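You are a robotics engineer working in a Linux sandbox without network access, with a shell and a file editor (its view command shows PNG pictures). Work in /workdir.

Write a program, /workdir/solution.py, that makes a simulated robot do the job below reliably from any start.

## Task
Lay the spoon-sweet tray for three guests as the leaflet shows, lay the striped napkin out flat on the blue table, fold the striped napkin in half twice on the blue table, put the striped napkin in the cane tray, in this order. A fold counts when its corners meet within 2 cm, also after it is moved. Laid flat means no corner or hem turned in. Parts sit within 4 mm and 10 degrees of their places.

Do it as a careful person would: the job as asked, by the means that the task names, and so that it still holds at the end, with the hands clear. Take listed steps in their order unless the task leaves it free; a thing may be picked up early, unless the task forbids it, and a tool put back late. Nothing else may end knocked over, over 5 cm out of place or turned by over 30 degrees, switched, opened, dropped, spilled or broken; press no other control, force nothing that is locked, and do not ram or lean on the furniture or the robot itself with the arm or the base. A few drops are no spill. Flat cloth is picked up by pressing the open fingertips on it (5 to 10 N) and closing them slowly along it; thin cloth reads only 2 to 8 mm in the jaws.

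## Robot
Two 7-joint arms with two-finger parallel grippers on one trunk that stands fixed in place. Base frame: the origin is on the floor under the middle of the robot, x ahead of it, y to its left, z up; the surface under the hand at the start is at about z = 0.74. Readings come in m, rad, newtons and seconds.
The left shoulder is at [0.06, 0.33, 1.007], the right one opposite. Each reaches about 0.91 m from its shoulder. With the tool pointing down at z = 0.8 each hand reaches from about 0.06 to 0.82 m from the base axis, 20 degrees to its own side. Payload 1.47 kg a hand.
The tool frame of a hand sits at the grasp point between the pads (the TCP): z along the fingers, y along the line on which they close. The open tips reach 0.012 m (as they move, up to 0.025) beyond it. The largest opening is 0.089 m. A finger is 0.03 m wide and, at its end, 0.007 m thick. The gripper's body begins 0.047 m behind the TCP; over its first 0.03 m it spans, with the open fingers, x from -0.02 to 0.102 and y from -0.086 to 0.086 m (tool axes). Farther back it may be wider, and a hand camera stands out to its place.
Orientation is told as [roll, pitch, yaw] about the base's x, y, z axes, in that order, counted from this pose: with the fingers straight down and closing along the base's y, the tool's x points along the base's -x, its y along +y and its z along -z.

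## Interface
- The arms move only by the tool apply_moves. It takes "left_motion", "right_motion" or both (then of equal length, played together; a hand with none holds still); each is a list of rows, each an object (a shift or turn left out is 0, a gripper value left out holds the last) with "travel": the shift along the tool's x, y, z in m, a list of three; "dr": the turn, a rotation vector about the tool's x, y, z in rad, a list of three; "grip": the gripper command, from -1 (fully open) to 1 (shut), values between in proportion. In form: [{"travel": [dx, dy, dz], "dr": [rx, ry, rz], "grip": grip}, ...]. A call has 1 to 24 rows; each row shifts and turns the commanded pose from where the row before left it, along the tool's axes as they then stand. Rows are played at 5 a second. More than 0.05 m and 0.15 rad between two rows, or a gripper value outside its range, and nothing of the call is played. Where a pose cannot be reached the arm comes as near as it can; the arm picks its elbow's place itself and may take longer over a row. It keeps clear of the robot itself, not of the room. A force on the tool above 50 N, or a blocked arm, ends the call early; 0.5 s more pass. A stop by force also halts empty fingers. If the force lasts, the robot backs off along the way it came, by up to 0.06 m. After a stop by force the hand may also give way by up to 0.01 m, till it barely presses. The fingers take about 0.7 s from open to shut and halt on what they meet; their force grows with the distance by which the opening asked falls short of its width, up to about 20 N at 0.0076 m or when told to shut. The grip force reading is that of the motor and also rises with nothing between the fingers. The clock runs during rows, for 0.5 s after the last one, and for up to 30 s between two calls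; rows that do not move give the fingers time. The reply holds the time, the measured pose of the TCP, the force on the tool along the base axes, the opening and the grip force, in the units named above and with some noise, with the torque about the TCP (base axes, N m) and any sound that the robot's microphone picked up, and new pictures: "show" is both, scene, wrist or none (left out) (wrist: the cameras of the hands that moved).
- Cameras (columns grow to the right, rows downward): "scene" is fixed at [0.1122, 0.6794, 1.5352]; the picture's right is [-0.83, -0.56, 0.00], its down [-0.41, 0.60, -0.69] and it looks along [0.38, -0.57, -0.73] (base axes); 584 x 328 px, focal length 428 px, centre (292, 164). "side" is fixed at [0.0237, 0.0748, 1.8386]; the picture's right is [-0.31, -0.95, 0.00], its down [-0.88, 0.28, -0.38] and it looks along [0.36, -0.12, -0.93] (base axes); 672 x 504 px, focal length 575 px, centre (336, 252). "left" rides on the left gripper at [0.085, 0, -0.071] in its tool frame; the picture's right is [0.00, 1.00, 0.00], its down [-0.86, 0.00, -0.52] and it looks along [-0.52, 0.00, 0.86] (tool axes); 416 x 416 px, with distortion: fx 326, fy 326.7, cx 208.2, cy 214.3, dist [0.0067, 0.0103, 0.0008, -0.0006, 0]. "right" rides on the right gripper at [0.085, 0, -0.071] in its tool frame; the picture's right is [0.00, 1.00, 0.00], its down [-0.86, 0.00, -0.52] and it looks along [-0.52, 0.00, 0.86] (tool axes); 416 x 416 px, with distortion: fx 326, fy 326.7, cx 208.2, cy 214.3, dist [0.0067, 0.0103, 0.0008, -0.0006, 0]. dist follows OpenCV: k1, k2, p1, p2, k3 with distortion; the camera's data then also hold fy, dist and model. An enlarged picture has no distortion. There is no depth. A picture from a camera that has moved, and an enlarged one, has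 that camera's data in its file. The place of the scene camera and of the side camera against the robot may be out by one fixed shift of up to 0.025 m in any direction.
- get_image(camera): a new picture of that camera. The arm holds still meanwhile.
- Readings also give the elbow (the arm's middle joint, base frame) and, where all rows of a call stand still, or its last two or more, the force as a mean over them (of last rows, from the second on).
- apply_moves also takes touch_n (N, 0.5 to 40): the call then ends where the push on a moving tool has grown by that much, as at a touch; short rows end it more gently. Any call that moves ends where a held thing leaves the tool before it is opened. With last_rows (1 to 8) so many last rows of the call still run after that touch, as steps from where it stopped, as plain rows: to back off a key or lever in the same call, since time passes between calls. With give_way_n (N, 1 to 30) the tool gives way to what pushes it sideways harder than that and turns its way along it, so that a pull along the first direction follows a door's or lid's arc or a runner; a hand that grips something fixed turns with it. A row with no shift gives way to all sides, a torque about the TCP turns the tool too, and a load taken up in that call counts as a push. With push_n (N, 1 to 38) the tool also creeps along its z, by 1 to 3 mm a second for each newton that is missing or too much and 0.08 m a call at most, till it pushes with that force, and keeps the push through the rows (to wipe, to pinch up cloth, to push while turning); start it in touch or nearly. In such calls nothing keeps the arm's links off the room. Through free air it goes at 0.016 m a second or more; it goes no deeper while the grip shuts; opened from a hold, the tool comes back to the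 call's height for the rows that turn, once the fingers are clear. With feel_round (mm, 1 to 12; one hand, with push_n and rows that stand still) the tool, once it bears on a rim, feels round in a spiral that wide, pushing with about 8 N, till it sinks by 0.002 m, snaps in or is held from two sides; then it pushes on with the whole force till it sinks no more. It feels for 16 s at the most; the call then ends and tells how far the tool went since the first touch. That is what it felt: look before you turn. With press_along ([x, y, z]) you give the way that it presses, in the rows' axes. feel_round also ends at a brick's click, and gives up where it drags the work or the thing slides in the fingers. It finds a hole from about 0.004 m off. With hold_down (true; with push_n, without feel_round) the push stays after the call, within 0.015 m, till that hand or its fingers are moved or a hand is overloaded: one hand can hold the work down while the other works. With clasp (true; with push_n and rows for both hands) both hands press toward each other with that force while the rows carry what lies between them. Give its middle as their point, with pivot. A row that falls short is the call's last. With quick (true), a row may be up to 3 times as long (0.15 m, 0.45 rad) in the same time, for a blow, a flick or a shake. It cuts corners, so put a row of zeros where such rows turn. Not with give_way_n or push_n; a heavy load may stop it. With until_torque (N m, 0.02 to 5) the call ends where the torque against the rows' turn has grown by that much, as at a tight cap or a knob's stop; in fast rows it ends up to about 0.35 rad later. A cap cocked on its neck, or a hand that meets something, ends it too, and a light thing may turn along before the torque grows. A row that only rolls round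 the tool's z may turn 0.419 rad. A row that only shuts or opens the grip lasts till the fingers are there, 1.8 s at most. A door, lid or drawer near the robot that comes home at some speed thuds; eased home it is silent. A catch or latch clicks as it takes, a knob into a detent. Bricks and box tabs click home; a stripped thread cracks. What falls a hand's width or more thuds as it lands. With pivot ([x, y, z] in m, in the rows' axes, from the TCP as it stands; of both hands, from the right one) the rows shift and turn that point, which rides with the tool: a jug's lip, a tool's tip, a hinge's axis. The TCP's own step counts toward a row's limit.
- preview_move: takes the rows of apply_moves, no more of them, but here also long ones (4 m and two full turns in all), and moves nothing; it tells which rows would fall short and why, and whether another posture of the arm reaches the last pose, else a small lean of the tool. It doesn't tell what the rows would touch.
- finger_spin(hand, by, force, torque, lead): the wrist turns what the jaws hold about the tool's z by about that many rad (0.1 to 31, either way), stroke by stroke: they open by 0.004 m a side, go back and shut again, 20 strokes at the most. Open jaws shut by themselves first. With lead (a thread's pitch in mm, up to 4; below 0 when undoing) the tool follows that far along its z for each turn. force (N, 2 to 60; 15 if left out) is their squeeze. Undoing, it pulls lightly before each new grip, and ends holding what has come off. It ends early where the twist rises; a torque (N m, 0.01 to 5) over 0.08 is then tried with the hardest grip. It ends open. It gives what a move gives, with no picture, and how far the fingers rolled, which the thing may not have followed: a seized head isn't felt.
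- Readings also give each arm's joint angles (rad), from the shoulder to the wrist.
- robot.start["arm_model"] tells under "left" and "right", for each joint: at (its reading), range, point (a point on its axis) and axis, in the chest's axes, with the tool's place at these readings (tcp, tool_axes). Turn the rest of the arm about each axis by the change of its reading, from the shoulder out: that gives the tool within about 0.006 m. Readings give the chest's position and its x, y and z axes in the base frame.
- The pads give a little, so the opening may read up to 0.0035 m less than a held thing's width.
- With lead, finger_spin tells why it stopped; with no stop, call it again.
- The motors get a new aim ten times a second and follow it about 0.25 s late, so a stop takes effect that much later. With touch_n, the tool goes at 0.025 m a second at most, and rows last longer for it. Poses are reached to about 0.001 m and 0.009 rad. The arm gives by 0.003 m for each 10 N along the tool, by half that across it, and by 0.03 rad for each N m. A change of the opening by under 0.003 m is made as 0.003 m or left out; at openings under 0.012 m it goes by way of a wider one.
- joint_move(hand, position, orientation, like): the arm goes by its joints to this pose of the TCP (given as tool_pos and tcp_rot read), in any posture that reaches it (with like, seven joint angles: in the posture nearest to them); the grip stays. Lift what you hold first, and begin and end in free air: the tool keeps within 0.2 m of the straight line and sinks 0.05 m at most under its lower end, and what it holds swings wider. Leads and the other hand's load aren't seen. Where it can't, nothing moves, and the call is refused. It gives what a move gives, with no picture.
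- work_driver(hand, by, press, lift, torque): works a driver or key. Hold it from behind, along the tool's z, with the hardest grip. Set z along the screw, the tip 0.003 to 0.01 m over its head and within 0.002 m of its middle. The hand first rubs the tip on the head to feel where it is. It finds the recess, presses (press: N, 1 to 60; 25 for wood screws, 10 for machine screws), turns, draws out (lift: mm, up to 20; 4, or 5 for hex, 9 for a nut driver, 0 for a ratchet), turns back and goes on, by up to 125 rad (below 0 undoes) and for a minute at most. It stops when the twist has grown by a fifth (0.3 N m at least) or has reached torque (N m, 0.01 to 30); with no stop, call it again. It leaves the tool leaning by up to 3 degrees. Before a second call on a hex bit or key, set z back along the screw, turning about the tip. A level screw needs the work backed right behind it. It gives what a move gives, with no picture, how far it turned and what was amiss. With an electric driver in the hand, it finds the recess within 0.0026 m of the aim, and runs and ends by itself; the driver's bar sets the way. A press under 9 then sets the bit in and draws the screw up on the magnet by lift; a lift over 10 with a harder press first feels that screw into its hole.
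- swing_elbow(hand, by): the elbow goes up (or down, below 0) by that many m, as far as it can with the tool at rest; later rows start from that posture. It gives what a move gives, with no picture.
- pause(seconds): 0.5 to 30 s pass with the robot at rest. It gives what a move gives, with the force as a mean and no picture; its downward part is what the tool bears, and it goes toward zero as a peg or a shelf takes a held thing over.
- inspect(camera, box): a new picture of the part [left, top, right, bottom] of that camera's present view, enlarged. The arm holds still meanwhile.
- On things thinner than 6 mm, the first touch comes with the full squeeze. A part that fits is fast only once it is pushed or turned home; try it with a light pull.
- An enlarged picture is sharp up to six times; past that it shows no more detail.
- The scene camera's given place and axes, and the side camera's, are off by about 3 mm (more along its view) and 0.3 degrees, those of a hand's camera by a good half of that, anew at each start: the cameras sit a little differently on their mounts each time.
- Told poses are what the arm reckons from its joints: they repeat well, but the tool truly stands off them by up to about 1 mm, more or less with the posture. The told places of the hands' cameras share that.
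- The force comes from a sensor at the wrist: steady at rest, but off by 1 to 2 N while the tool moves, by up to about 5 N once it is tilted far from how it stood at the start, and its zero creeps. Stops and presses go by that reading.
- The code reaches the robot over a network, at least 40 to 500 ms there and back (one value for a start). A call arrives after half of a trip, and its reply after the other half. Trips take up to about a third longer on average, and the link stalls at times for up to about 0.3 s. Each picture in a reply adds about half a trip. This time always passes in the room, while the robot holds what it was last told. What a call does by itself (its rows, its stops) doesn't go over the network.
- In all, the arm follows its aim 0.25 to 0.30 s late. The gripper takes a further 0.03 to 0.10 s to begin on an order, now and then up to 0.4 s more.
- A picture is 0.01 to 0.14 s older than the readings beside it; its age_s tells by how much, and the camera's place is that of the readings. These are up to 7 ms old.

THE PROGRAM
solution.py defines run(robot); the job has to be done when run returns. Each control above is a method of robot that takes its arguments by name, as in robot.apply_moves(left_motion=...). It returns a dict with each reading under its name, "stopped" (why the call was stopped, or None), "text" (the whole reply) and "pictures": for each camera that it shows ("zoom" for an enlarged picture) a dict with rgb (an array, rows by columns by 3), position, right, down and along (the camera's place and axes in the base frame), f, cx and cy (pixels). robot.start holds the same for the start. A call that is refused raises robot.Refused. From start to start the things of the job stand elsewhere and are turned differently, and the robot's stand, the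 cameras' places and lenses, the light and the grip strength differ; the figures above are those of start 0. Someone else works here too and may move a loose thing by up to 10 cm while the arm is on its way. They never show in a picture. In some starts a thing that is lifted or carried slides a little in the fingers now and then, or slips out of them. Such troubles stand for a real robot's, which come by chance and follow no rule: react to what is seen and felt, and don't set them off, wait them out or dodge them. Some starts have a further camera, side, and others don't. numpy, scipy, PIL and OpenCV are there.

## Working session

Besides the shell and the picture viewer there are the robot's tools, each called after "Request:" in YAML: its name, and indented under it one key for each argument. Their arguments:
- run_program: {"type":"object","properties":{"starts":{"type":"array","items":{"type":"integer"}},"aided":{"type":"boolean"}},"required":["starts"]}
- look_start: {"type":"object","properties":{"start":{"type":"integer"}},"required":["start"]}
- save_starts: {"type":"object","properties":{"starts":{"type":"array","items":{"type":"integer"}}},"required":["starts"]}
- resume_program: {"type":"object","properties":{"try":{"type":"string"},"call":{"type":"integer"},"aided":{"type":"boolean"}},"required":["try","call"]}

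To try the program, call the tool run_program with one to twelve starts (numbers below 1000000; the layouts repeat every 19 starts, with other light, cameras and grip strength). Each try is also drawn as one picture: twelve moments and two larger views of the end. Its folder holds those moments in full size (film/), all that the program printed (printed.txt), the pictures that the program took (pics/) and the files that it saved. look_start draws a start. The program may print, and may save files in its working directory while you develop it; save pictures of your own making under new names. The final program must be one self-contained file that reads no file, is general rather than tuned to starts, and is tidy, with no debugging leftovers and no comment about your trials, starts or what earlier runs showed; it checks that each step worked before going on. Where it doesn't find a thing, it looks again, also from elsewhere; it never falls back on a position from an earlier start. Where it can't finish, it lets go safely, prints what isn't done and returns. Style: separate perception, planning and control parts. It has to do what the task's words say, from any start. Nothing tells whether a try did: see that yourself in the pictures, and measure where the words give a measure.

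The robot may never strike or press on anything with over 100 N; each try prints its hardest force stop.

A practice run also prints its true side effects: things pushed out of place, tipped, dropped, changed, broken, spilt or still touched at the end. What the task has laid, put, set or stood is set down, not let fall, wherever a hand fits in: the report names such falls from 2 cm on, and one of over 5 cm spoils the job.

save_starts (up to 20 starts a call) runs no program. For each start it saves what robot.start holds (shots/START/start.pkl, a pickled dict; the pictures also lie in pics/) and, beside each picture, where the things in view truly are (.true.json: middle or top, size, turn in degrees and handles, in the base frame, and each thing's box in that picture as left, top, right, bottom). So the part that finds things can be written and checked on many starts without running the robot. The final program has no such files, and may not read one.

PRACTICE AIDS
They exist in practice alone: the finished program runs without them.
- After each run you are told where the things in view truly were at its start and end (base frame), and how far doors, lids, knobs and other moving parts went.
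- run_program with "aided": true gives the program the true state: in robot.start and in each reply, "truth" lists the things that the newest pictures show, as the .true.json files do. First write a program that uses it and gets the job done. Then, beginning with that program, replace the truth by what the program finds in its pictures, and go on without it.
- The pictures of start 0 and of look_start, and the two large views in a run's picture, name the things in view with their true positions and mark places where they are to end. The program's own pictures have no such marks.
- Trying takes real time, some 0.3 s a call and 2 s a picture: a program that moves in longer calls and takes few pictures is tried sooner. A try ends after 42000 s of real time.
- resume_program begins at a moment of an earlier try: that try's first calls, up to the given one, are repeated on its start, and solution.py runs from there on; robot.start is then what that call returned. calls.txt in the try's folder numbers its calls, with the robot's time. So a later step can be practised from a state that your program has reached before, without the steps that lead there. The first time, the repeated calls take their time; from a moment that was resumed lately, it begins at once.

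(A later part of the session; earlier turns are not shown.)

```bash
cd /workdir/dev; for d in ../runs/066*; do echo $d; grep -h 'ROCK\|FORKS\|TINES' $d/log.txt | cut -c1-220; done | head -90; cat xt.py; grep -n "GRIPS\b" -A8 p3_planning.py | head -40
```

```text
../runs/066_start292
TINES [-1.2    -0.24   96.5007]
ROCK 14.3865 2.0943 -10.8674
FORKS done [0.59  0.126] ['x23 y-3.9 yaw0 tilt6']
TINES [-1.8     0.16   96.9994]
ROCK 14.1171 2.6371 -10.8237
FORKS done [0.59  0.126] ['x-1 y-4.3 yaw0 tilt6', 'x23 y-3.9 yaw0 tilt6']
TINES [ 0.2    -0.16   96.2994]
ROCK 14.2416 1.5106 -11.8269
FORKS done [0.59  0.126] ['x-1 y-4.3 yaw0 tilt6', 'x-24 y-4.7 yaw0 tilt6', 'x23 y-3.9 yaw0 tilt6']
../runs/066_start293
TINES [-0.4    0.24  97.399]
ROCK 14.0623 2.6765 -10.7433
FORKS done [0.651 0.208] ['x-25 y3.7 yaw0 tilt6']
TINES [-1.     -0.48   96.3996]
ROCK 14.326 2.2536 -10.3274
FORKS done [0.651 0.208] ['x-25 y3.7 yaw0 tilt6', 'x0 y4.2 yaw0 tilt6']
TINES [-1.      0.     97.4993]
ROCK 14.5529 3.7537 -10.0562
FORKS done [0.651 0.208] ['x-25 y3.7 yaw0 tilt6', 'x0 y4.2 yaw0 tilt6', 'x23 y4.5 yaw0 tilt6']
../runs/066_start294
TINES [-1.6    -0.08   97.8986]
ROCK 13.7487 2.1081 -11.7007
FORKS done [0.475 0.11 ] ['x25 y-4.5 yaw0 tilt6']
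TINES [-1.4    -0.4    97.4992]
TINES [-4.4   -0.32  96.303]
TINES [-4.6    -0.64   96.0085]
ROCK 13.9798 2.7758 -11.3756
FORKS done [0.475 0.11 ] ['x0 y-3.5 yaw0 tilt3', 'x25 y-4.5 yaw0 tilt6']
TINES [-0.6    -0.08   96.3005]
ROCK 14.0155 4.2366 -10.9673
FORKS done [0.475 0.11 ] ['x-24 y-2.4 yaw0 tilt2', 'x0 y-2.5 yaw0 tilt3', 'x25 y-3.5 yaw0 tilt6']
../runs/066_start295
TINES [ 0.     -0.16   97.2963]
ROCK 13.8508 2.7187 -10.7723
FORKS done [0.49  0.172] ['x23 y-2.7 yaw0 tilt2']
TINES [-1.     -0.24   97.5003]
TINES [-1.    -0.16  97.398]
TINES [-1.6   -0.08  97.304]
ROCK 12.9966 1.5113 -12.1492
FORKS done [0.49  0.172] ['x-0 y-4.5 yaw0 tilt6', 'x23 y-2.7 yaw0 tilt2']
TINES [-1.4     0.08   97.4973]
ROCK 13.5415 2.8889 -10.8434
FORKS done [0.49  0.172] ['x-0 y-4.5 yaw0 tilt6', 'x-24 y-4.3 yaw0 tilt6', 'x23 y-2.7 yaw0 tilt2']
../runs/066_start296
TINES [-0.4    -0.48   96.6997]
ROCK 16.4742 3.9413 -8.5957
FORKS done [0.482 0.072] ['x24 y-2.9 yaw0 tilt3']
TINES [-0.6  -0.08 97.5 ]
TINES [-3.2    -1.2    97.5004]
TINES [-3.8    -1.28   97.4968]
ROCK 16.4312 2.0537 -8.6055
FORKS done [0.482 0.072] ['x0 y-3.3 yaw0 tilt2', 'x24 y-2.9 yaw0 tilt3']
TINES [-1.4    -0.4    97.3979]
ROCK 15.8797 1.7785 -9.4194
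FORKS done [0.482 0.072] ['x-25 y-4.6 yaw0 tilt6', 'x0 y-3.3 yaw0 tilt2', 'x24 y-2.9 yaw0 tilt3']
../runs/066_start297
TINES [ 0.      0.08   96.0001]
ROCK 13.1665 1.6045 -11.7294
FORKS done [0.576 0.188] ['x-25 y2.0 yaw0 tilt3']
TINES [-1.     -0.56   97.4004]
TINES [-5.     -0.32   97.2959]
TINES [-5.2    -0.32   97.3097]
ROCK 14.2114 3.019 -10.3434
FORKS done [0.575 0.188] ['x-24 y3.3 yaw0 tilt3', 'x0 y3.1 yaw0 tilt3']
TINES [-0.6     0.16   96.7987]
ROCK 13.8101 2.6067 -10.5354
FORKS done [0.575 0.188] ['x-24 y3.3 yaw0 tilt3', 'x0 y3.1 yaw0 tilt3', 'x24 y4.0 yaw0 tilt3']
../runs/066_start298
TINES [-0.6    0.16  96.101]
ROCK 13.0494 2.6972 -11.7799
FORKS done [0.46  0.054] ['x-24 y-2.0 yaw0 tilt2']
TINES [-1.2    -0.08   96.6997]
ROCK 12.7212 2.5077 -12.3069
FORKS done [0.46  0.054] ['x-0 y4.0 yaw0 tilt6', 'x-24 y-2.0 yaw0 tilt2']
TINES [-1.8     0.08   96.5975]
ROCK 13.1188 2.5881 -11.7895
FORKS done [0.46  0.054] ['x-0 y4.0 yaw0 tilt6', 'x-24 y-2.0 yaw0 tilt2', 'x23 y3.0 yaw0 tilt2']
../runs/066_start299
TINES [ 0.2   -0.4   96.799]
ROCK 12.2527 2.0626 -13.297
FORKS done [0.49 0.22] ['x-24 y3.9 yaw0 tilt6']
TINES [-2.2   -0.08  97.198]
TINES [-3.2     0.32   96.8096]
TINES [-5.2     0.32   96.6131]
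ROCK 12.6379 3.3081 -12.3033
FORKS done [0.49 0.22] ['x-24 y3.9 yaw0 tilt6', 'x0 y2.6 yaw0 tilt3']
TINES [-0.8   0.32 96.4 ]
ROCK 12.4294 1.7098 -12.7552
FORKS done [0.49 0.22] ['x-24 y3.9 yaw0 tilt6', 'x0 y2.6 yaw0 tilt3', 'x24 y3.3 yaw0 tilt6']
# tray testbed: topples the jar and one glass on purpose, twists forks in the jaws, logs the rocking
TOPPLE, TWIST = {}, [0.0, -0.26, 0.0]
_rng = np.random.default_rng(); _count = {}
def truth_of(robot, name): return [t for t in robot.truth or [] if t['name'] == name and 'centre' in t]
_put = TrayLayer.put
def _put2(self, hold, goal):
    k = hold.part.kind.name; _count[k] = _count.get(k, 0) + 1
    if TOPPLE.get(k) == _count[k]:
        arms, hand = self.arms, hold.plan.hand
        arms.go(hand, arms.pose(hand).moved(up=0.045), speed=0.08)
        spot = bare_spot(hold.part.xy, 0.075, self.scene)
        poses = [Pose(lifted(spot, 0.095), y, s * 0.75 * heading(y)) for y in _rng.uniform(0, 6.3, 12) for s in (-1, 1)]
        p = next((p for p in poses if room_alone(hand, p) > 0.01 and clearance([p], hand_points(0.07), self.scene.solids())[0] > 0.01), poses[0])
        self.bench.travel(hand, p.at_height(0.13), load=hold.outline); arms.go(hand, p.at_height(0.078))
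        arms.set_opening([hand], 0.08, rows=3); arms.go(hand, arms.pose(hand).moved(up=0.1)); note('TOPPLED', k)
    return _put(self, hold, goal)
TrayLayer.put = _put2
_gp = grasp_pose
_pick = TrayLayer.pick
def _pick2(self, mark, part, goal):
    global grasp_pose
    def twisted(thing, yaw, tilt):
        import sys
        if thing.kind is FORK and sys._getframe(1).f_code.co_name == 'pick': yaw += TWIST[len(self.scene.forks_in_rack)]
        return _gp(thing, yaw, tilt)
    grasp_pose = twisted
    try: return _pick(self, mark, part, goal)
    finally: grasp_pose = _gp
TrayLayer.pick = _pick2
def forks(self, tag):
    r = self.arms.robot; r.get_image(camera='scene'); tr = truth_of(r, 'serving tray')
    if not tr: return note('FORKS', tag, 'unseen')
    T = Thing(TRAY, np.array(tr[0]['centre'][:2]), np.radians(tr[0]['yaw']))
    note('FORKS', tag, T.xy, sorted(('x%.0f y%.1f yaw%.0f tilt%d' % (*(1000 * (T.inward(t['centre']) - RACK_AT)), wrap(t['yaw'] - tr[0]['yaw'], 180), t['tilt'])) for t in truth_of(r, 'sweet fork') if T.gap(t['centre']) < 0 and t['centre'][2] < 0.815))
_rf = TrayLayer.rock_fork
def _rock(self, hold, fork): _rf(self, hold, fork); forks(self, 'done')
TrayLayer.rock_fork = _rock
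def run(robot):
    B = Bench(robot); B.survey(); T = TrayLayer(B)
    try: T.lay(); note('TRAY DONE', robot.n)
    except Trouble as t: note('TROUBLE', t)
    B.stand_down(); forks(T, 'end')
30:GRIPS = {"jar": Grip(0.049, 0.008, 0.004, 0.032), "glass": Grip(0.0475, 0.008, 0.004, 0.047),
31-         "dish": Grip(0.058, 0.007, 0.003, 0.018), "fork": Grip(0.0105, 0.01, 0.007, 0.072),
32-         "fallen jar": Grip(0.049, 0.012, 0.006, 0.009), "fallen glass": Grip(0.045, 0.016, 0.006, 0.009)}
33-RIGHTING_LEANS = (0.95, -0.6)
34-
35-
36-def hand_points(opening):
37-    """Points on the outside of fingers, gripper, camera and wrist, in the tool's frame."""
38-    tip = tip_length(opening)
--
74:    grip = GRIPS[thing.kind.name]
75-    rise = (tip_length(grip.width) if abs(tilt) < 0.3 or grip.tips_at < 0.02 else 0.018) * np.cos(tilt)
76-    rise += 0.015 * abs(np.sin(tilt)) * (grip.tips_at < 0.02)
77-    return Pose(lifted(thing.xy, thing.lift + grip.tips_at + rise), yaw, heading(yaw) * tilt)
78-
79-
80-def best_grasp(hand, thing, tilt, room, solids):
81-    """The cheapest way to have the open jaws around a thing, and its cost."""
82-    yaws = thing.yaw + np.arange(0, 2 * np.pi, np.pi if thing.kind.period else np.pi / 36)
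--
85:    clear = clearance(poses, hand_points(GRIPS[thing.kind.name].opening(room)), apart_from(solids, thing))
86-    twist = np.array([abs(arm_posture(hand, pose)[2] - np.pi) for pose in poses])
87-    in_row = [solid.xy - thing.xy for solid in solids if solid.kind is thing.kind is FORK and dist(solid.xy, thing.xy) < 0.06]
88-    hidden = np.array([any(offset @ heading(yaw) < -0.01 for offset in in_row) for yaw in yaws])
89-    cost = (2e4 * np.maximum(0.015 - clear, 0) ** 2 + 50 * (clear < 0.001) + 40 * np.maximum(0.03 - reach, 0)
90-            + 1000 * (reach < 0) + 0.1 * twist + TILT_COST * abs(tilt) + 2 * hidden)
91-    return poses[cost.argmin()], cost.min()
92-
93-
--
105:    grip, plans = GRIPS[part.kind.name], []
106-    for tilt in TILTS:
107-        if plans and min(plan.cost for plan in plans) < 2 * TILT_COST * abs(tilt):
108-            continue
109-        for hand in hands:
110-            pick, pick_cost = best_grasp(hand, part, tilt, grip.room_before, solids)
111-            place, place_cost = best_grasp(hand, goal, tilt, grip.room_after, apart_from(solids, part))
112-            plans.append(Transfer(hand, tilt, pick, place, pick_cost + place_cost + 0.3 * (hand == "right")))
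113-    return min(plans, key=lambda plan: plan.cost)
```

```bash
cd /workdir/dev; cat p4_control.py; cat t66.py; ls ../runs/066_start292 | head; cat debug.py
```

```text
# ======================================================================================
# Control
# ======================================================================================

ROW_TIME = 0.2
ROWS_PER_CALL = 24
ROW_TURN = 0.14
STILL = {"travel": [0.0, 0.0, 0.0]}
HOVER = 0.095


def grip_command(opening):
    return float(np.clip(1 - 2 * opening / MAX_OPENING, -1, 1))


def row_between(a, b):
    return {"travel": (a.R.T @ (b.p - a.p)).tolist(), "dr": Rotation.from_matrix(a.R.T @ b.R).as_rotvec().tolist()}


class Arms:
    """Moves the hands along straight stretches and keeps the newest readings."""

    def __init__(self, robot):
        self.robot = robot
        self.readings = robot.start

    def pose(self, hand):
        p = np.array(self.readings[hand + "_tool_pos"])
        R = Rotation.from_euler("xyz", self.readings[hand + "_tcp_rot"]).as_matrix() @ TOOL_DOWN
        last_joint = self.readings[hand + "_joint angles"][6] * (1 if hand == "left" else -1)
        return Pose.from_axes(p, R, bearing(p - 0.2 * R[:, 2] - SHOULDER[hand]) + np.pi + last_joint)

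    def opening(self, hand):
        return self.readings[hand + "_width"]

    def squeeze(self, hand):
        return self.readings[hand + "_grip_force"]

    def force(self, hand):
        return np.array(self.readings[hand + "_ft_force"])

    def play(self, rows, **options):
        """Plays rows and tells how the call ended: done, touch, lost, short or blocked."""
        self.readings = self.robot.apply_moves(**{hand + "_motion": r for hand, r in rows.items()}, **options)
        stopped = self.readings["stopped"]
        if stopped:
            return "touch" if "as was asked" in stopped else "lost" if "held" in stopped else "blocked"
        return "short" if "out of reach" in self.readings["text"] else "done"

    def rows(self, ways, speed, opening=None):
        """Rows of equal number that take each hand through its poses."""
        tracks = {hand: [self.pose(hand)] for hand in ways}
        for goals in zip(*ways.values()):
            goals = {hand: wound(hand, goal) for hand, goal in zip(ways, goals)}
            steps = 1
            for hand, b in goals.items():
                a = tracks[hand][-1]
                steps = max(steps, dist(a.p, b.p) / (speed * ROW_TIME),
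                            (abs(b.yaw - a.yaw) + dist(a.lean, b.lean)) / ROW_TURN)
            steps = int(np.ceil(steps))
            for hand, b in goals.items():
                a = tracks[hand][-1]
                tracks[hand] += [a.mix(b, (i + 1) / steps) for i in range(steps)]
        grip = {} if opening is None else {"grip": grip_command(opening)}
        return {hand: [dict(row_between(a, b), **grip) for a, b in zip(track, track[1:])] for hand, track in tracks.items()}

    def follow(self, ways, speed=0.22, opening=None, **options):
        rows = self.rows(ways, speed, opening)
        count = len(next(iter(rows.values())))
        for first in range(0, count, ROWS_PER_CALL):
            outcome = self.play({hand: r[first:first + ROWS_PER_CALL] for hand, r in rows.items()}, **options)
            if outcome != "done":
                return outcome
        return "done"

    def go(self, hand, *poses, **options):
        return self.follow({hand: poses}, **options)

    def settle(self, hand, pose, point=(0.0, 0.0, 0.0), tolerance=0.0004):
        """Takes out what the joints' friction leaves of a move, judged at a point that rides with the tool."""
        for _ in range(4):
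            now = self.pose(hand)
            off = pose.p + pose.R @ point - now.p - now.R @ point
            if np.linalg.norm(off * [1, 1, 0.3]) < tolerance:
                break
            self.go(hand, now.at(now.p + off))

    def set_opening(self, hands, opening, rows=2, **options):
        """Opens or shuts the jaws evenly over a number of rows."""
        ramps = {hand: np.linspace(grip_command(self.opening(hand)), grip_command(opening), rows + 1)[1:]
                 for hand in hands}
        return self.play({hand: [{"grip": float(g)} for g in ramp] for hand, ramp in ramps.items()}, **options)

    def rest(self, seconds=0.5):
        self.readings = self.robot.pause(seconds=seconds)

    def raise_elbow(self, hand):
        """Swings the elbow back over the line from shoulder to hand if it has drifted aside."""
        pose = self.pose(hand)
        ahead = unit((pose.p - 0.247 * pose.R[:, 2] - SHOULDER[hand])[:2])
        elbow = np.array(self.readings[hand + "_elbow"]) - SHOULDER[hand]
        if abs(ahead[0] * elbow[1] - ahead[1] * elbow[0]) > 0.06:
            try:
                self.readings = self.robot.swing_elbow(hand=hand, by=0.15)
            except self.robot.Refused:
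                pass

    def unwind(self, hand):
        """Where the shoulder has wound up, brings it back with the hand staying where it is, high in free air."""
        joints, pose = list(self.readings[hand + "_joint angles"]), self.pose(hand)
        if abs(joints[2]) > 0.6:
            joints[:3] = -SIDE[hand] * bearing(arm_links(hand, pose)[0]), 0.0, 0.0
            joints[4] = 0.0
            try:
                self.readings = self.robot.joint_move(hand=hand, position=self.readings[hand + "_tool_pos"],
                                                      orientation=self.readings[hand + "_tcp_rot"], like=joints)
            except self.robot.Refused:
                pass
            note('UNWIND', hand, self.readings[hand + "_joint angles"])

    def picture(self, hand):
        return self.robot.get_image(camera=hand)["pictures"][hand]


class Setback(Exception):
    """An attempt that failed in a way that another one may mend."""


def persist(complaint, step, *arguments, attempts=6):
    """Repeats a step after each setback, and gives up with the complaint in the end."""
    for _ in range(attempts):
        try:
            return step(*arguments)
        except Setback as setback:
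            note('SETBACK', setback)
            reason = setback
    raise Trouble(f"{complaint}: {reason}")


class Bench:
    """The arms, their cameras and the scene: looking, and getting about."""

    def __init__(self, robot):
        self.arms, self.scene = Arms(robot), Scene()
        self.mounts = {hand: np.zeros(6) for hand in HANDS}
        self.tints = {hand: TABLE_TINT for hand in HANDS}
        self.calibrated = set()

    def look(self, hand):
        arms = self.arms
        view = View(arms.picture(hand), hand, arms.pose(hand), arms.opening(hand), self.mounts[hand], self.tints[hand])
        self.tints[hand] = view.tint
        return view

    def travel(self, hand, goal, opening=None, load=np.zeros((0, 3))):
        """Takes a hand, with the points of its load, over whatever stands in between."""
        arms = self.arms
        body = np.vstack([hand_points(arms.opening(hand) if opening is None else opening), load])
        for attempt in range(3):
            if attempt:
                arms.raise_elbow(hand)
                arms.go(hand, arms.pose(hand).moved(0.02 * unit(EASY_REACH[hand] - arms.pose(hand).xy), 0.005), speed=0.06)
            route = plan_route(hand, arms.pose(hand), goal, body, self.scene.solids())
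            if opening is not None and route[0].height > arms.pose(hand).height + 0.005:
                arms.go(hand, route[0])
            if arms.go(hand, *route, opening=opening) != "short" or dist(arms.pose(hand).p, goal.p) < 0.01:
                break

    def park(self, hand):
        if dist(self.arms.pose(hand).p, PARKED[hand].p) > 0.02:
            self.travel(hand, PARKED[hand])
        self.arms.unwind(hand)

    def take_turn(self, hand):
        """Clears the table for one hand."""
        self.park(HANDS[hand == "left"])

    def survey(self):
        """Looks the whole table over with both hands, from other places again while something is missing."""
        arms = self.arms
        arms.follow({hand: [arms.pose(hand).at_height(0.36)] for hand in HANDS})
        arms.follow({hand: [survey_pose(hand, SURVEY_SPOTS[hand][0], 0.1)] for hand in HANDS}, opening=MAX_OPENING)
        for shift, slant in ((0.0, 0.1), (0.06, -0.1)):
            views = []
            for hand in HANDS:
                arms.raise_elbow(hand)
                for spot in SURVEY_SPOTS[hand]:
                    arms.go(hand, survey_pose(hand, np.add(spot, shift), slant))
                    views.append(self.look(hand))
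                arms.go(hand, PARKED[hand])
            if self.scene.survey(views, strays=shift > 0):
                break
        note('survey', [(t.kind.name, t.xy, round(t.yaw, 2), round(getattr(t, 'match', 0), 2)) for t in self.scene.standing()])

    def calibrate(self, hand, tray):
        """Finds how a hand's camera truly sits, from views of a tray with the tool turned on the spot."""
        if hand in self.calibrated:
            return
        views = []
        for pose in calibration_poses(hand, tray, self.scene.solids()):
            self.travel(hand, pose, MAX_OPENING)
            view, before = self.look(hand), tray.xy
            if self.scene.refresh(view, tray):
                views = (views if dist(before, tray.xy) < 0.009 else []) + [view.without(self.scene.upright())]
        if len(views) >= 3:
            mount = np.zeros(6)
            found = fit(views, tray, (0.008, 0.004, 0.002, 0.002), mount=mount)
            note('mount', hand, mount * 1000, found.score)
            if found.score > 0.7 and np.linalg.norm(mount[:3]) < 0.006:
                tray.xy, tray.yaw, self.mounts[hand] = found.xy, found.yaw, mount
                self.calibrated.add(hand)

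    def let_go(self, hand, opening):
        """Opens the jaws and draws them up off what they held."""
        arms = self.arms
        arms.set_opening([hand], opening, rows=4)
        arms.go(hand, arms.pose(hand).moved(up=0.04), speed=0.08)
        arms.go(hand, arms.pose(hand).moved(up=HOVER - 0.04))

    def stand_down(self):
        """Lowers whatever the hands still hold until it rests, lets go of it, and clears the table."""
        arms = self.arms
        for hand in HANDS:
            if arms.squeeze(hand) > 4 and arms.opening(hand) > 0.001:
                arms.go(hand, arms.pose(hand).at_height(0.03), speed=0.02, touch_n=4)
                self.let_go(hand, arms.opening(hand) + 0.015)
        for hand in HANDS:
            self.park(hand)
# changes of the truth between pictures, with the stops in between
import sys,re; sys.path.insert(0,'/workdir/dev')
from lib import *
d='/workdir/runs/'+sys.argv[1]; lo,hi=int(sys.argv[2]),int(sys.argv[3]); seen={}
for l in open(d+'/log.txt'):
    m=re.match(r'  #(\d+) ',l)
    if m: n=int(m[1])
    if n>hi: break
    if m and ' pic ' in l:
        p=pickle.load(open(d+'/c%03d.pkl'%n,'rb')); new=[]
        for t in p['truth'] or []:
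            if 'centre' not in t or 'napkin' in t['name']: continue
            k=(tuple(t['centre']),t['tilt']); old=seen.setdefault(t['name'],[])
            if not any(dist(k[0],o[0])<0.0025 and abs(k[1]-o[1])<4 for o in old): old.append(k); new.append('%s %s t%d y%d'%(t['name'].split()[-1],t['centre'],t['tilt'],t['yaw']))
        if new and n>=lo: print('#',n,p['chain'][1],*new)
    elif n>=lo and (l.startswith(('PLAN','SETB','SEATED','mount')) or 'heard' in l or 'stopped' in l and 'touch' not in l or m and max(abs(float(x)) for f in re.findall(r'F\[(.*?)\]',l) or ['0'] for x in f.split(','))>6): print(l.rstrip()[:190])
c005.pkl
c007.pkl
c009.pkl
c011.pkl
c013.pkl
c015.pkl
c017.pkl
c020.pkl
c022.pkl
c024.pkl

# ---- debug wrapper (not in the final program)
import pickle as _pk, time as _time, builtins as _bi, traceback as _tb
_log = open('log.txt', 'w'); _T0 = _time.time()
def note(*a):
    if a and a[0] == 'HANG':
        if OPT.get('watch'):
            r = a[1]; A = Arms(r); A.readings = r.last; m = (A.pose('left').p + A.pose('right').p) / 2 - [0, 0, 0.14]; p = _SPY[0].start0
            d = m - p['position']; u = p['cx'] + p['f'] * (d @ p['right']) / (d @ p['along']); v = p['cy'] + p['f'] * (d @ p['down']) / (d @ p['along'])
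            try: r.inspect(camera='scene', box=[int(max(u - 85, 0)), int(max(v - 85, 0)), int(min(u + 85, 584)), int(min(v + 85, 328))]); note('SNAP hang', r.n)
            except Exception as e: note(e)
        return
    if a and a[0] == 'CLOTH':
        c = a[1]; t = [t for t in _SPY[0].truth or [] if t['name'] == 'striped napkin']; C = np.array(t[0]['own_corners']) if t else None
        return note('SNAP view', a[2], 'share %.2f' % c.share, 'box', np.round(2000 * np.sort(c.box().kind.half)).astype(int), 'd', round(1000 * c.flaw().depth),
                    *(['T', t[0]['lies_open'], [round(dist(C[i], C[j]) * 1000) for i, j in ((0, 1), (1, 2), (2, 3), (3, 0), (0, 2), (1, 3))], 'z', np.round((C[:, 2] - .74) * 1000).astype(int)] if t else []))
    with np.printoptions(precision=4, suppress=True, linewidth=200):
        _bi.print(*[round(x, 4) if isinstance(x, float) else x for x in a], file=_log); _log.flush()
Pose.__repr__ = lambda s: 'P(%.4f %.4f h%.4f y%.2f l%.2f,%.2f)' % (s.p[0], s.p[1], s.p[2]-TABLE_Z, s.yaw, *s.lean)
class Spy:
    def __init__(s, robot):
        s._r = robot; s.start = robot.start; s.Refused = robot.Refused; s.n = 0; s.last = robot.start; s.truth = robot.start.get('truth'); s.tag = ''; s.start0 = robot.start.get('pictures', {}).get('scene')
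    def __getattr__(s, name):
        f = getattr(s._r, name)
        def call(**kw):
            rep = f(**kw); s.n += 1
            import sys
            fr = sys._getframe(1); chain = []
            while fr and len(chain) < 9: chain.append(fr.f_code.co_name); fr = fr.f_back
            chain = [c for c in chain if c not in ('play', 'follow', 'go', 'picture', 'run', '_run', '<module>', '_run_code', '_run_module_as_main','<listcomp>','<genexpr>')][:3]
            if 'time_s' in rep:
                s.last = rep; A = Arms(s); A.readings = rep
                hs = [h for h in HANDS if h + '_motion' in kw or kw.get('hand') == h] or (list(HANDS) if name == 'pause' else [])
                ex = [l[:30]+'..'+l[-80:] if 'reach' in l else l[:75] for l in rep['text'].split('\n') if not l.startswith(('time_s','left_','right_','chest','left joints','right joints','stops so'))]
                ex = ['touch' if 'force on the tool changed' in e else e for e in ex]
                note('  #%d t%.0f/%.0f %s' % (s.n, rep['time_s'], _time.time()-_T0, '<'.join(chain)), *['%s %r F%s w%.4f g%.0f' % (h[0].upper(), A.pose(h), str(rep[h+'_ft_force']).replace(' ',''), rep[h+'_width'], rep[h+'_grip_force']) for h in hs], *ex)
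            for k, p in rep.get('pictures', {}).items():
                s.truth = rep.get('truth')
                _pk.dump(dict(p, truth=rep.get('truth'), camera=kw.get('camera'), box=kw.get('box'), readings={a: b for a, b in s.last.items() if a.startswith(('left_', 'right_', 'time'))}, chain=chain), open('c%03d.pkl' % s.n, 'wb'))
                nap = [t for t in rep.get('truth') or [] if t['name'] == 'striped napkin']
                note('  #%d pic %s %s' % (s.n, kw.get('camera'), '<'.join(chain)), *([str(nap[0]['own_corners']).replace(' ',''), nap[0]['lies_open']] if nap and s.tag == 'cloth' else []))
            return rep
        return call
_refresh = Scene.refresh
def _spy_refresh(self, view, thing, held=(), **kw):
    masked = view.without([o for o in (*self.upright(), *held) if o is not thing]); before = (thing.xy, thing.yaw)
    r = _refresh(self, view, thing, held, **kw)
    n = _SPY[0].n; _pk.dump(dict(n=n, kind=thing.kind.name, before=before, after=(thing.xy, thing.yaw), lift=thing.lift, clear=np.packbits(masked.clear), eye=view.eye, axes=view.axes, ok=r), open('f%03d_%s.pk' % (n, thing.kind.name[-4:]), 'wb'))
    return r
Scene.refresh = _spy_refresh
_align = Scene.align_tray
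def _spy_align(self, view, landmark, held):
    masked = view.without([*self.upright(), held]); b = self.tray.xy; r = _align(self, view, landmark, held); n = _SPY[0].n
    _pk.dump(dict(n=n, kind=landmark.kind.name, radius=landmark.kind.radius, before=(landmark.xy, landmark.yaw), after=(landmark.xy + self.tray.xy - b, landmark.yaw), lift=0, clear=np.packbits(masked.clear), eye=view.eye, axes=view.axes, ok=r), open('f%03d_align.pk' % n, 'wb'))
    return r
Scene.align_tray = _spy_align
_SPY = []
_run = run
def run(robot):
    try:
        _SPY.append(Spy(robot)); return _run(_SPY[0])
    except Exception:
        note(_tb.format_exc()); raise

Tip.__repr__ = lambda s: 'Tip(%.3f %.3f t%.1f l%.2f)' % (*s.xy, s.turn, s.likeness)
Line.__repr__ = lambda s: 'Line(%.3f %.3f y%.2f s%.3f h%.3f)' % (*s.middle, s.yaw, s.span, s.height)
def ticket():
    import os
    for i in range(100):
        try: os.close(os.open('/workdir/dev/tickets/%d' % i, os.O_CREAT | os.O_EXCL)); return i
        except FileExistsError: pass
def save(name, *things):
    _pk.dump(things, open(name, 'wb'))
```

```bash
cd /workdir/dev; ls ../runs/065_start280 | grep -v pk; grep -n "def rock_fork" -A32 ../runs/065_start280/solution.py 2>/dev/null | head -60; for d in ../runs/065*; do echo ${d: -3}; grep -h 'ROCK\|FORKS' $d/log.txt | cut -c1-160; done | head -120
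```

```text
calls.txt
film
film.png
log.txt
pics
printed.txt
solution.py
1859:    def rock_fork(self, hand):
1860-        pass
1861-
1862-    def stand_up(self, part):
1863-        """Lays a fallen part down where there is room round it, grips it aslant, and turns it onto its foot."""
1864-        arms, bench, scene, grip = self.arms, self.bench, self.scene, GRIPS[part.kind.name]
1865-        hand, place = righting_place(part, scene)
1866-        note('RIGHT', hand, place.xy, place.yaw)
1867-        for other in [other for other in scene.loose if other is not part and other.kind not in STOOD_UP]:
1868-            if part.gap(other.corners()).min() < 0.03 and plan_transfer(part, place, scene.solids()).cost > 20:
1869-                self.move(other, Thing(other.kind, bare_spot(other.xy, 0.08, scene)))
1870-                hand, place = righting_place(part, scene)
1871-        self.move(part, place)
1872-        bench.take_turn(hand)
1873-        astride, opening = grasp_pose(part, place.yaw + np.pi, 0.0), grip.opening(0.012)
1874-        bench.travel(hand, astride.moved(up=HOVER), opening)
1875-        arms.go(hand, astride.moved(up=0.04))
1876-        if arms.go(hand, astride, touch_n=8) != "done":
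1877-            arms.go(hand, astride.moved(up=HOVER))
1878-            bench.survey()
1879-            raise Setback("the fingers met something")
1880-        top_ahead = self.widens_ahead(hand, place.yaw) if part.kind is FALLEN_GLASS else np.cos(part.yaw - place.yaw) > 0
1881-        aslant, upright = righting_poses(part, place.yaw, top_ahead)
1882-        arms.go(hand, aslant, speed=0.06, opening=opening)
1883-        arms.set_opening([hand], 0.03, rows=6)
1884-        note('ASLANT', top_ahead, arms.opening(hand))
1885-        if arms.opening(hand) > 0.035:
1886-            arms.go(hand, aslant.at_height(0.07), upright.moved(up=0.03), speed=0.06)
1887-            arms.go(hand, upright.moved(up=-0.015), speed=0.01, touch_n=3)
1888-        bench.let_go(hand, opening)
1889-        scene.loose[scene.loose.index(part)] = Thing(STOOD_UP[part.kind], upright.xy)
1890-
1891-    def widens_ahead(self, hand, way):
280
FORKS held [0.49 0.22] ['x-22 y-0.3 yaw-13 tilt2']
FORKS open [0.49 0.22] ['x-25 y0.1 yaw-13 tilt1']
ROCK w25.1 y+ is tray -1 slot -0.6 4.3:0.0 9.8:-0.4 11.9:-0.1 11.8:-0.1 12.8:-0.0 13.8:-0.0 14.9:-2.4
FORKS stop [0.49 0.22] ['x-24 y-4.2 yaw0 tilt6']
FORKS done [0.49 0.22] ['x-25 y-4.0 yaw0 tilt4']
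FORKS held [0.49 0.22] ['x-1 y-0.3 yaw13 tilt0', 'x-25 y-4.0 yaw0 tilt4']
FORKS open [0.49 0.22] ['x-0 y-1.4 yaw13 tilt1', 'x-25 y-4.0 yaw0 tilt4']
ROCK w25.7 y+ is tray -1 slot -1.1 5.5:0.0 9.6:0.0 10.5:0.0 12.5:-0.1 12.5:0.0 14.5:-0.5 14.4:-0.3 15.4:-3.1
FORKS stop [0.49 0.22] ['x-1 y-4.4 yaw0 tilt6', 'x-24 y-4.2 yaw0 tilt6']
FORKS done [0.49 0.22] ['x-0 y0.6 yaw0 tilt0', 'x-24 y-4.2 yaw0 tilt6']
FORKS held [0.49 0.22] ['x-0 y0.6 yaw0 tilt0', 'x-24 y-4.2 yaw0 tilt6', 'x24 y0.2 yaw0 tilt1']
FORKS open [0.49 0.22] ['x-0 y0.6 yaw0 tilt0', 'x-24 y-4.2 yaw0 tilt6', 'x23 y0.3 yaw0 tilt0']
ROCK w25.1 y+ is tray -1 slot 0.7 4.9:0.0 10.4:-0.2 10.7:-0.2 11.9:-0.1 12.6:0.0 14.7:0.0 14.6:-0.1 16.5:-1.6 16.2:-2.4
FORKS stop [0.49 0.22] ['x-0 y0.6 yaw0 tilt0', 'x-24 y-5.1 yaw0 tilt6', 'x23 y-4.8 yaw0 tilt6']
FORKS done [0.49 0.22] ['x-0 y0.6 yaw0 tilt0', 'x-24 y-5.1 yaw0 tilt6', 'x23 y1.3 yaw0 tilt1']
FORKS end [0.49 0.22] ['x-0 y0.6 yaw0 tilt0', 'x-24 y-5.1 yaw0 tilt6', 'x23 y1.3 yaw0 tilt1']
281
FORKS held [0.658 0.056] ['x24 y-1.0 yaw-15 tilt0']
FORKS open [0.658 0.056] ['x24 y-1.0 yaw-15 tilt0']
ROCK w25.7 y+ is tray +1 slot 1.5 5.3:0.0 9.1:0.4 11.7:0.3 11.7:0.4 12.9:0.2 14.5:-0.2 14.3:-0.5 14.9:-3.4
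FORKS stop [0.658 0.056] ['x23 y3.9 yaw0 tilt6']
FORKS done [0.659 0.056] ['x24 y-3.0 yaw0 tilt0']
FORKS held [0.659 0.056] ['x-1 y-0.9 yaw16 tilt1', 'x24 y-3.0 yaw0 tilt0']
FORKS open [0.659 0.056] ['x-1 y-0.9 yaw15 tilt0', 'x24 y-3.0 yaw0 tilt0']
ROCK w24.5 y+ is tray +1 slot 0.8 4.5:0.0 10.2:-0.3 11.0:-0.2 12.0:-0.2 12.6:-0.4 13.8:-2.6
FORKS stop [0.659 0.056] ['x-1 y3.1 yaw0 tilt6', 'x24 y-2.0 yaw0 tilt0']
FORKS done [0.659 0.056] ['x-1 y-1.9 yaw0 tilt1', 'x24 y-2.0 yaw0 tilt0']
FORKS held [0.659 0.056] ['x-1 y-1.9 yaw0 tilt0', 'x-25 y0.3 yaw0 tilt0', 'x24 y-2.0 yaw0 tilt0']
FORKS open [0.659 0.056] ['x-1 y-2.9 yaw0 tilt0', 'x-25 y0.3 yaw0 tilt0', 'x24 y-2.0 yaw0 tilt0']
ROCK w25.2 y+ is tray +1 slot -0.7 4.5:0.0 9.5:0.1 11.3:0.2 12.3:-0.0 12.3:0.3 13.2:-3.0
FORKS stop [0.659 0.056] ['x-1 y-1.9 yaw0 tilt0', 'x-25 y3.3 yaw0 tilt6', 'x24 y-2.0 yaw0 tilt0']
FORKS done [0.659 0.056] ['x-1 y-1.9 yaw0 tilt0', 'x-25 y2.3 yaw0 tilt5', 'x24 y-2.0 yaw0 tilt0']
FORKS end [0.659 0.056] ['x-1 y-1.9 yaw0 tilt0', 'x-25 y2.3 yaw0 tilt5', 'x24 y-2.0 yaw0 tilt0']
282
FORKS end [0.589 0.185] []
283
FORKS end [0.507 0.156] []
284
FORKS held [0.61  0.044] ['x-23 y0.1 yaw-12 tilt1']
FORKS open [0.61  0.044] ['x-23 y-0.8 yaw-12 tilt1']
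ROCK w24.4 y+ is tray -1 slot -0.4 5.0:0.0 9.7:0.1 11.1:0.3 12.6:0.2 12.6:0.2 13.9:0.2 14.6:-2.1
FORKS stop [0.61  0.044] ['x-24 y-4.7 yaw0 tilt6']
FORKS done [0.61  0.044] ['x-24 y1.3 yaw0 tilt1']
FORKS held [0.61  0.044] ['x-24 y1.3 yaw0 tilt1', 'x0 y-0.7 yaw11 tilt0']
FORKS open [0.61  0.044] ['x-24 y1.3 yaw0 tilt1', 'x0 y-0.7 yaw10 tilt0']
ROCK w25.2 y+ is tray -1 slot -0.7 5.1:0.0 10.9:0.1 10.8:0.1 11.7:0.1 13.1:0.2 14.1:-0.4 14.2:-1.9 14.6:-3.8
FORKS stop [0.61  0.044] ['x-1 y-4.5 yaw0 tilt6', 'x-24 y-4.7 yaw0 tilt6']
FORKS done [0.61  0.044] ['x-1 y0.4 yaw0 tilt1', 'x-24 y-4.7 yaw0 tilt6']
FORKS held [0.61  0.044] ['x-1 y0.4 yaw0 tilt0', 'x-24 y-4.7 yaw0 tilt6', 'x25 y-2.7 yaw0 tilt1']
FORKS open [0.61  0.044] ['x-24 y-4.7 yaw0 tilt6', 'x0 y-0.7 yaw0 tilt0', 'x25 y-2.7 yaw0 tilt0']
ROCK w25.6 y+ is tray -1 slot -0.8 5.4:0.0 10.3:0.2 10.2:-0.1 12.6:-0.2 12.4:-0.1 13.2:-1.9 14.9:-4.0
FORKS stop [0.609 0.043] ['x-0 y1.2 yaw1 tilt0', 'x-24 y-3.4 yaw0 tilt6', 'x24 y-3.4 yaw0 tilt6']
FORKS done [0.609 0.043] ['x-0 y1.2 yaw1 tilt0', 'x-24 y-3.4 yaw0 tilt6', 'x24 y2.6 yaw1 tilt1']
FORKS end [0.609 0.043] ['x-0 y1.2 yaw1 tilt0', 'x-24 y-3.4 yaw0 tilt6', 'x24 y2.6 yaw1 tilt1']
285
FORKS held [0.536 0.117] []
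FORKS open [0.536 0.117] ['x-25 y0.6 yaw-4 tilt3']
ROCK w25.1 y+ is tray -1 slot -0.8 4.8:0.0 9.7:-0.4 11.2:-0.2 12.6:-0.2 13.1:-0.2 13.3:-0.3 15.2:-1.3 15.8:-2.6
FORKS stop [0.536 0.117] ['x-23 y-4.1 yaw0 tilt6']
FORKS done [0.536 0.117] ['x-24 y1.9 yaw0 tilt1']
FORKS held [0.536 0.117] ['x-0 y0.1 yaw14 tilt0', 'x-24 y0.9 yaw0 tilt0']
FORKS open [0.536 0.117] ['x-0 y0.1 yaw14 tilt0', 'x-24 y0.9 yaw0 tilt0']
ROCK w25.1 y+ is tray -1 slot -1.0 4.4:0.0 10.5:-0.0 10.5:0.1 12.8:-0.2 12.8:0.1 13.7:0.3 14.5:-2.1
FORKS stop [0.536 0.117] ['x-24 y0.9 yaw0 tilt0', 'x0 y-3.8 yaw0 tilt6']
FORKS done [0.536 0.117] ['x-0 y0.1 yaw0 tilt1', 'x-24 y0.9 yaw0 tilt0']
FORKS held [0.536 0.117] ['x-0 y1.1 yaw0 tilt0', 'x-24 y0.9 yaw0 tilt0', 'x24 y1.5 yaw0 tilt0']
FORKS open [0.536 0.117] ['x-0 y1.1 yaw0 tilt0', 'x-24 y0.9 yaw0 tilt0', 'x24 y1.5 yaw0 tilt0']
ROCK w25.1 y+ is tray -1 slot 0.0 4.4:0.0 10.7:-0.1 10.5:-0.1 12.1:-0.2 12.9:0.0 13.9:-0.0 15.1:-0.3 15.4:-2.4
FORKS stop [0.536 0.117] ['x-0 y1.1 yaw0 tilt0', 'x-24 y0.9 yaw0 tilt0', 'x24 y-3.6 yaw0 tilt6']
FORKS done [0.536 0.117] ['x-0 y1.1 yaw0 tilt0', 'x-24 y0.9 yaw0 tilt0', 'x24 y2.5 yaw0 tilt1']
FORKS end [0.536 0.117] ['x-0 y1.1 yaw0 tilt0', 'x-24 y0.9 yaw0 tilt0', 'x24 y2.5 yaw0 tilt1']
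286
FORKS held [0.639 0.168] ['x-24 y-0.2 yaw-15 tilt0']
FORKS open [0.639 0.168] ['x-23 y-0.1 yaw-15 tilt1']
ROCK w24.8 y+ is tray -1 slot 0.4 5.5:0.0 8.9:-0.0 10.9:0.3 13.2:0.3 12.6:0.3 13.6:-0.5 14.1:-2.7
FORKS stop [0.639 0.168] ['x-25 y-4.3 yaw0 tilt6']
FORKS done [0.639 0.168] ['x-24 y-3.2 yaw0 tilt4']
FORKS held [0.639 0.168] ['x-0 y0.1 yaw8 tilt0', 'x-24 y-3.2 yaw0 tilt4']
FORKS open [0.639 0.168] ['x-1 y-0.0 yaw8 tilt1', 'x-24 y-3.2 yaw0 tilt4']
ROCK w25.6 y+ is tray -1 slot 0.7 4.9:0.0 10.0:0.0 10.4:0.2 12.4:-0.0 13.8:0.1 13.7:0.1 14.4:-0.7 15.1:-3.3
FORKS stop [0.639 0.168] ['x-1 y-4.0 yaw0 tilt6', 'x-25 y-3.4 yaw0 tilt4']
FORKS done [0.639 0.168] ['x-1 y-4.0 yaw0 tilt6', 'x-25 y-3.4 yaw0 tilt4']
FORKS held [0.639 0.168] ['x-1 y-4.0 yaw0 tilt6', 'x-25 y-3.4 yaw0 tilt4', 'x24 y-0.5 yaw-10 tilt0']
FORKS open [0.639 0.168] ['x-1 y-4.0 yaw0 tilt6', 'x-25 y-3.4 yaw0 tilt4', 'x24 y-0.5 yaw-10 tilt0']
ROCK w24.8 y+ is tray -1 slot 0.6 5.1:0.0 10.0:-0.1 11.1:-0.1 12.1:-0.1 13.0:-0.0 14.0:-1.9 14.4:-3.6
FORKS stop [0.639 0.168] ['x-0 y-5.0 yaw0 tilt6', 'x-25 y-4.3 yaw0 tilt6', 'x24 y-4.6 yaw0 tilt6']
FORKS done [0.639 0.168] ['x-0 y-5.0 yaw0 tilt6', 'x-25 y-4.3 yaw0 tilt6', 'x24 y0.5 yaw0 tilt1']
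FORKS end [0.639 0.168] ['x-0 y-5.0 yaw0 tilt6', 'x-25 y-4.3 yaw0 tilt6', 'x24 y0.5 yaw0 tilt1']
287
FORKS held [0.552 0.145] ['x-24 y-0.4 yaw-14 tilt0']
FORKS open [0.552 0.145] ['x-24 y-1.4 yaw-13 tilt1']
ROCK w24.9 y+ is tray -1 slot 0.7 5.4:0.0 9.3:-0.6 11.3:-0.3 11.4:-0.3 13.0:-0.3 14.5:-0.6 14.5:-1.7 15.4:-2.7
FORKS stop [0.552 0.145] ['x-25 y-5.3 yaw0 tilt6']
FORKS done [0.552 0.145] ['x-24 y0.8 yaw0 tilt1']
FORKS held [0.552 0.145] ['x-0 y-1.8 yaw14 tilt0', 'x-24 y0.8 yaw0 tilt0']
FORKS open [0.552 0.145] ['x-0 y-0.8 yaw14 tilt0', 'x-25 y-0.2 yaw0 tilt0']
ROCK w25.2 y+ is tray -1 slot -0.4 4.6:0.0 10.3:0.3 11.1:0.4 12.0:0.3 13.1:-0.0 13.7:-0.2 14.2:-2.6
FORKS stop [0.552 0.145] ['x-1 y-4.8 yaw0 tilt6', 'x-25 y-0.2 yaw0 tilt0']
FORKS done [0.552 0.145] ['x-1 y0.3 yaw-1 tilt0', 'x-25 y-0.2 yaw0 tilt0']
FORKS held [0.552 0.145] ['x-1 y0.3 yaw-1 tilt0', 'x-25 y-0.2 yaw0 tilt0', 'x24 y-1.5 yaw0 tilt0']
FORKS open [0.552 0.145] ['x-1 y0.3 yaw-1 tilt0', 'x-25 y-0.2 yaw0 tilt0', 'x24 y-1.5 yaw0 tilt0']
ROCK w24.9 y+ is tray -1 slot 0.3 4.8:0.0 10.2:-0.6 11.0:-0.5 12.3:-0.2 12.9:-0.3 13.8:-0.6 14.9:-2.8
FORKS stop [0.552 0.145] ['x-1 y0.3 yaw-1 tilt0', 'x-25 y-0.2 yaw0 tilt0', 'x24 y-5.6 yaw0 tilt6']
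FORKS done [0.552 0.145] ['x-1 y0.3 yaw-1 tilt0', 'x-25 y-0.2 yaw0 tilt0', 'x23 y0.7 yaw0 tilt2']
FORKS end [0.552 0.145] ['x-1 y0.3 yaw-1 tilt0', 'x-25 y-0.2 yaw0 tilt0', 'x23 y0.7 yaw0 tilt2']
288
FORKS held [0.547 0.307] ['x22 y-0.2 yaw-11 tilt4']
FORKS open [0.547 0.307] ['x22 y0.8 yaw-9 tilt4']
ROCK w25.3 y+ is tray +1 slot -2.3 5.7:0.0 9.4:0.0 11.0:0.1 12.4:0.1 12.4:0.2 14.2:-2.1
FORKS stop [0.547 0.307] ['x20 y3.8 yaw1 tilt8']
FORKS done [0.547 0.307] ['x21 y-2.2 yaw0 tilt5']
FORKS end [0.547 0.307] ['x25 y-0.1 yaw0 tilt0']
289
FORKS held [0.659 0.162] ['x-22 y-0.2 yaw-13 tilt1']
FORKS open [0.659 0.162] ['x-23 y-0.1 yaw-13 tilt0']
ROCK w24.4 y+ is tray -1 slot 1.4 4.7:0.0 10.3:-0.0 11.2:0.1 12.1:-0.0 12.5:0.0 13.9:-2.4
FORKS stop [0.659 0.162] ['x-23 y-4.1 yaw0 tilt6']
FORKS done [0.659 0.162] ['x-23 y1.9 yaw0 tilt2']
FORKS held [0.659 0.162] ['x-23 y1.9 yaw0 tilt2', 'x0 y-0.1 yaw11 tilt0']
```

```bash
cd /workdir/dev; grep -n 'ROCK' -B16 -A6 ../runs/066_start293/log.txt | sed -n 1,26p | cut -c1-170;  grep -n 'ROCK' -B14 -A5 ../runs/066_start297/log.txt | sed -n 1,22p | cut -c1-170
```

```text
278-  #210 t379/457 probe<put<_put2 L P(0.6965 0.2779 h0.1136 y4.58 l0.00,0.00) F[0.1,0.1,0.3] w0.0105 g28 touch
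279-DOWN fork 3 [-1.5  0. ] 0.0 0.0158
280-  #211 t381/459 set_opening<rock_fork<_rock L P(0.6965 0.2778 h0.1134 y4.58 l0.00,0.00) F[0.0,-0.1,0.2] w0.0239 g0
281-  #212 t382/461 push<rock_fork<_rock L P(0.6963 0.2765 h0.1127 y4.58 l0.00,0.00) F[0.1,0.0,0.1] w0.0239 g0
282-  #213 t384/463 push<rock_fork<_rock L P(0.7025 0.2750 h0.1136 y4.58 l0.00,0.00) F[0.0,0.0,0.1] w0.0239 g0
283-  #214 t386/464 push<rock_fork<_rock L P(0.7066 0.2748 h0.1122 y4.57 l0.00,0.00) F[0.2,-0.1,0.2] w0.0239 g0
284-  #215 t388/465 push<rock_fork<_rock L P(0.7090 0.2747 h0.1133 y4.58 l0.00,0.00) F[0.2,-0.2,-0.1] w0.0239 g0
285-  #216 t389/466 push<rock_fork<_rock L P(0.7090 0.2747 h0.1134 y4.58 l0.00,0.00) F[0.0,-0.1,0.0] w0.0239 g0
286-  #217 t391/467 push<rock_fork<_rock L P(0.7088 0.2745 h0.1124 y4.57 l0.00,0.00) F[-0.1,0.1,-0.1] w0.0239 g0
287-  #218 t392/468 push<rock_fork<_rock L P(0.7102 0.2742 h0.1132 y4.58 l0.00,0.00) F[0.0,-0.1,0.0] w0.0239 g0
288-  #219 t394/470 push<rock_fork<_rock L P(0.7110 0.2748 h0.1130 y4.58 l-0.00,0.00) F[-2.7,0.0,1.5] w0.0248 g2
289-  #220 t397/473 push<rock_fork<_rock L P(0.6872 0.2763 h0.1127 y4.57 l0.00,-0.00) F[0.1,0.2,0.1] w0.0239 g0
290-  #221 t398/474 settle<rock_fork<_rock L P(0.6850 0.2781 h0.1125 y4.57 l0.00,0.00) F[0.1,0.4,-0.2] w0.0239 g0
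291-  #222 t399/475 settle<rock_fork<_rock L P(0.6866 0.2773 h0.1138 y4.57 l0.00,-0.00) F[0.3,0.1,0.6] w0.0239 g0
292-  #223 t400/475 settle<rock_fork<_rock L P(0.6842 0.2781 h0.1124 y4.57 l0.00,-0.00) F[0.1,0.2,0.1] w0.0239 g0
293-  #224 t402/476 settle<rock_fork<_rock L P(0.6857 0.2778 h0.1129 y4.57 l0.00,-0.00) F[0.1,0.1,0.0] w0.0239 g0
294:ROCK 14.0623 2.6765 -10.7433
295-  #225 t404/478 push<rock_fork<_rock L P(0.6922 0.2765 h0.1126 y4.58 l0.00,-0.00) F[0.0,0.1,-0.1] w0.0239 g0
296-  #226 t406/479 set_opening<let_go<rock_fork L P(0.6922 0.2766 h0.1126 y4.58 l0.00,-0.00) F[0.2,-0.1,-0.1] w0.0239 g0
297-  #227 t408/480 let_go<rock_fork<_rock L P(0.6924 0.2766 h0.1532 y4.58 l0.00,-0.00) F[0.1,0.3,0.0] w0.0239 g0
298-  #228 t409/481 let_go<rock_fork<_rock L P(0.6916 0.2769 h0.2078 y4.58 l0.00,-0.00) F[0.0,0.4,-0.2] w0.0239 g0
299-  #229 pic scene forks<_rock<stand_fork
300-FORKS done [0.651 0.208] ['x-25 y3.7 yaw0 tilt6']
--
318-DOWN fork 0 [0. 0.] 0.0 0.0164
319-  #243 t438/512 set_opening<rock_fork<_rock L P(0.7002 0.3013 h0.1126 y4.58 l0.00,0.00) F[0.0,0.1,0.1] w0.0248 g0
472-  #370 t559/680 settle<probe<put L P(0.5383 0.1158 h0.1499 y1.54 l-0.00,0.00) F[-1.0,-0.5,0.2] w0.0105 g28
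473-  #371 t564/686 probe<put<_put2 L P(0.5377 0.1161 h0.1163 y1.54 l-0.00,0.00) F[-0.7,-0.5,0.5] w0.0105 g28
474-  #372 t566/688 probe<put<_put2 L P(0.5376 0.1159 h0.1121 y1.54 l-0.00,0.00) F[-0.6,-0.2,1.1] w0.0105 g27 touch
475-DOWN fork 0 [0. 0.] 0.0 0.0161
476-  #373 t568/690 set_opening<rock_fork<_rock L P(0.5376 0.1160 h0.1120 y1.54 l-0.00,0.00) F[-0.5,-0.5,0.7] w0.0245 g0
477-  #374 t569/691 push<rock_fork<_rock L P(0.5380 0.1160 h0.1133 y1.55 l0.00,-0.00) F[-0.7,-0.5,0.2] w0.0245 g0
478-  #375 t571/692 push<rock_fork<_rock L P(0.5311 0.1156 h0.1122 y1.55 l0.00,-0.00) F[-0.2,-0.7,0.2] w0.0245 g0
479-  #376 t572/693 push<rock_fork<_rock L P(0.5264 0.1163 h0.1131 y1.54 l0.00,-0.00) F[0.1,-0.8,0.2] w0.0245 g0
480-  #377 t574/695 push<rock_fork<_rock L P(0.5255 0.1157 h0.1132 y1.55 l0.00,-0.00) F[-0.3,-0.6,0.5] w0.0245 g0
481-  #378 t575/696 push<rock_fork<_rock L P(0.5251 0.1163 h0.1131 y1.54 l-0.00,0.01) F[-0.4,-0.1,0.1] w0.0245 g0
482-  #379 t577/697 push<rock_fork<_rock L P(0.5246 0.1165 h0.1130 y1.55 l0.00,-0.00) F[-0.2,-0.6,0.6] w0.0245 g0
483-  #380 t578/698 push<rock_fork<_rock L P(0.5239 0.1155 h0.1129 y1.55 l0.00,-0.00) F[1.4,-0.9,1.6] w0.0248 g0
484-  #381 t581/702 push<rock_fork<_rock L P(0.5474 0.1161 h0.1123 y1.55 l-0.00,-0.00) F[-0.9,-0.5,0.3] w0.0245 g0
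485-  #382 t582/703 settle<rock_fork<_rock L P(0.5492 0.1153 h0.1129 y1.55 l-0.00,-0.00) F[-0.6,-0.3,0.3] w0.0245 g0
486:ROCK 13.1665 1.6045 -11.7294
487-  #383 t584/705 push<rock_fork<_rock L P(0.5430 0.1155 h0.1126 y1.55 l-0.00,0.00) F[-0.3,-0.4,0.4] w0.0245 g0
488-  #384 t585/705 set_opening<let_go<rock_fork L P(0.5430 0.1155 h0.1126 y1.55 l-0.00,0.00) F[0.0,-0.2,0.4] w0.0245 g0
489-  #385 t586/706 let_go<rock_fork<_rock L P(0.5422 0.1160 h0.1530 y1.55 l-0.00,0.00) F[-0.5,-0.5,-0.2] w0.0245 g0
490-  #386 t587/707 let_go<rock_fork<_rock L P(0.5424 0.1159 h0.2074 y1.55 l-0.00,0.00) F[-0.5,-0.3,-0.1] w0.0245 g0
491-  #387 pic scene forks<_rock<stand_fork
--
595-  #471 t696/836 set_opening<rock_fork<_rock L P(0.5355 0.0875 h0.1131 y1.34 l0.00,0.00) F[-0.1,-0.4,0.7] w0.0248 g0
```

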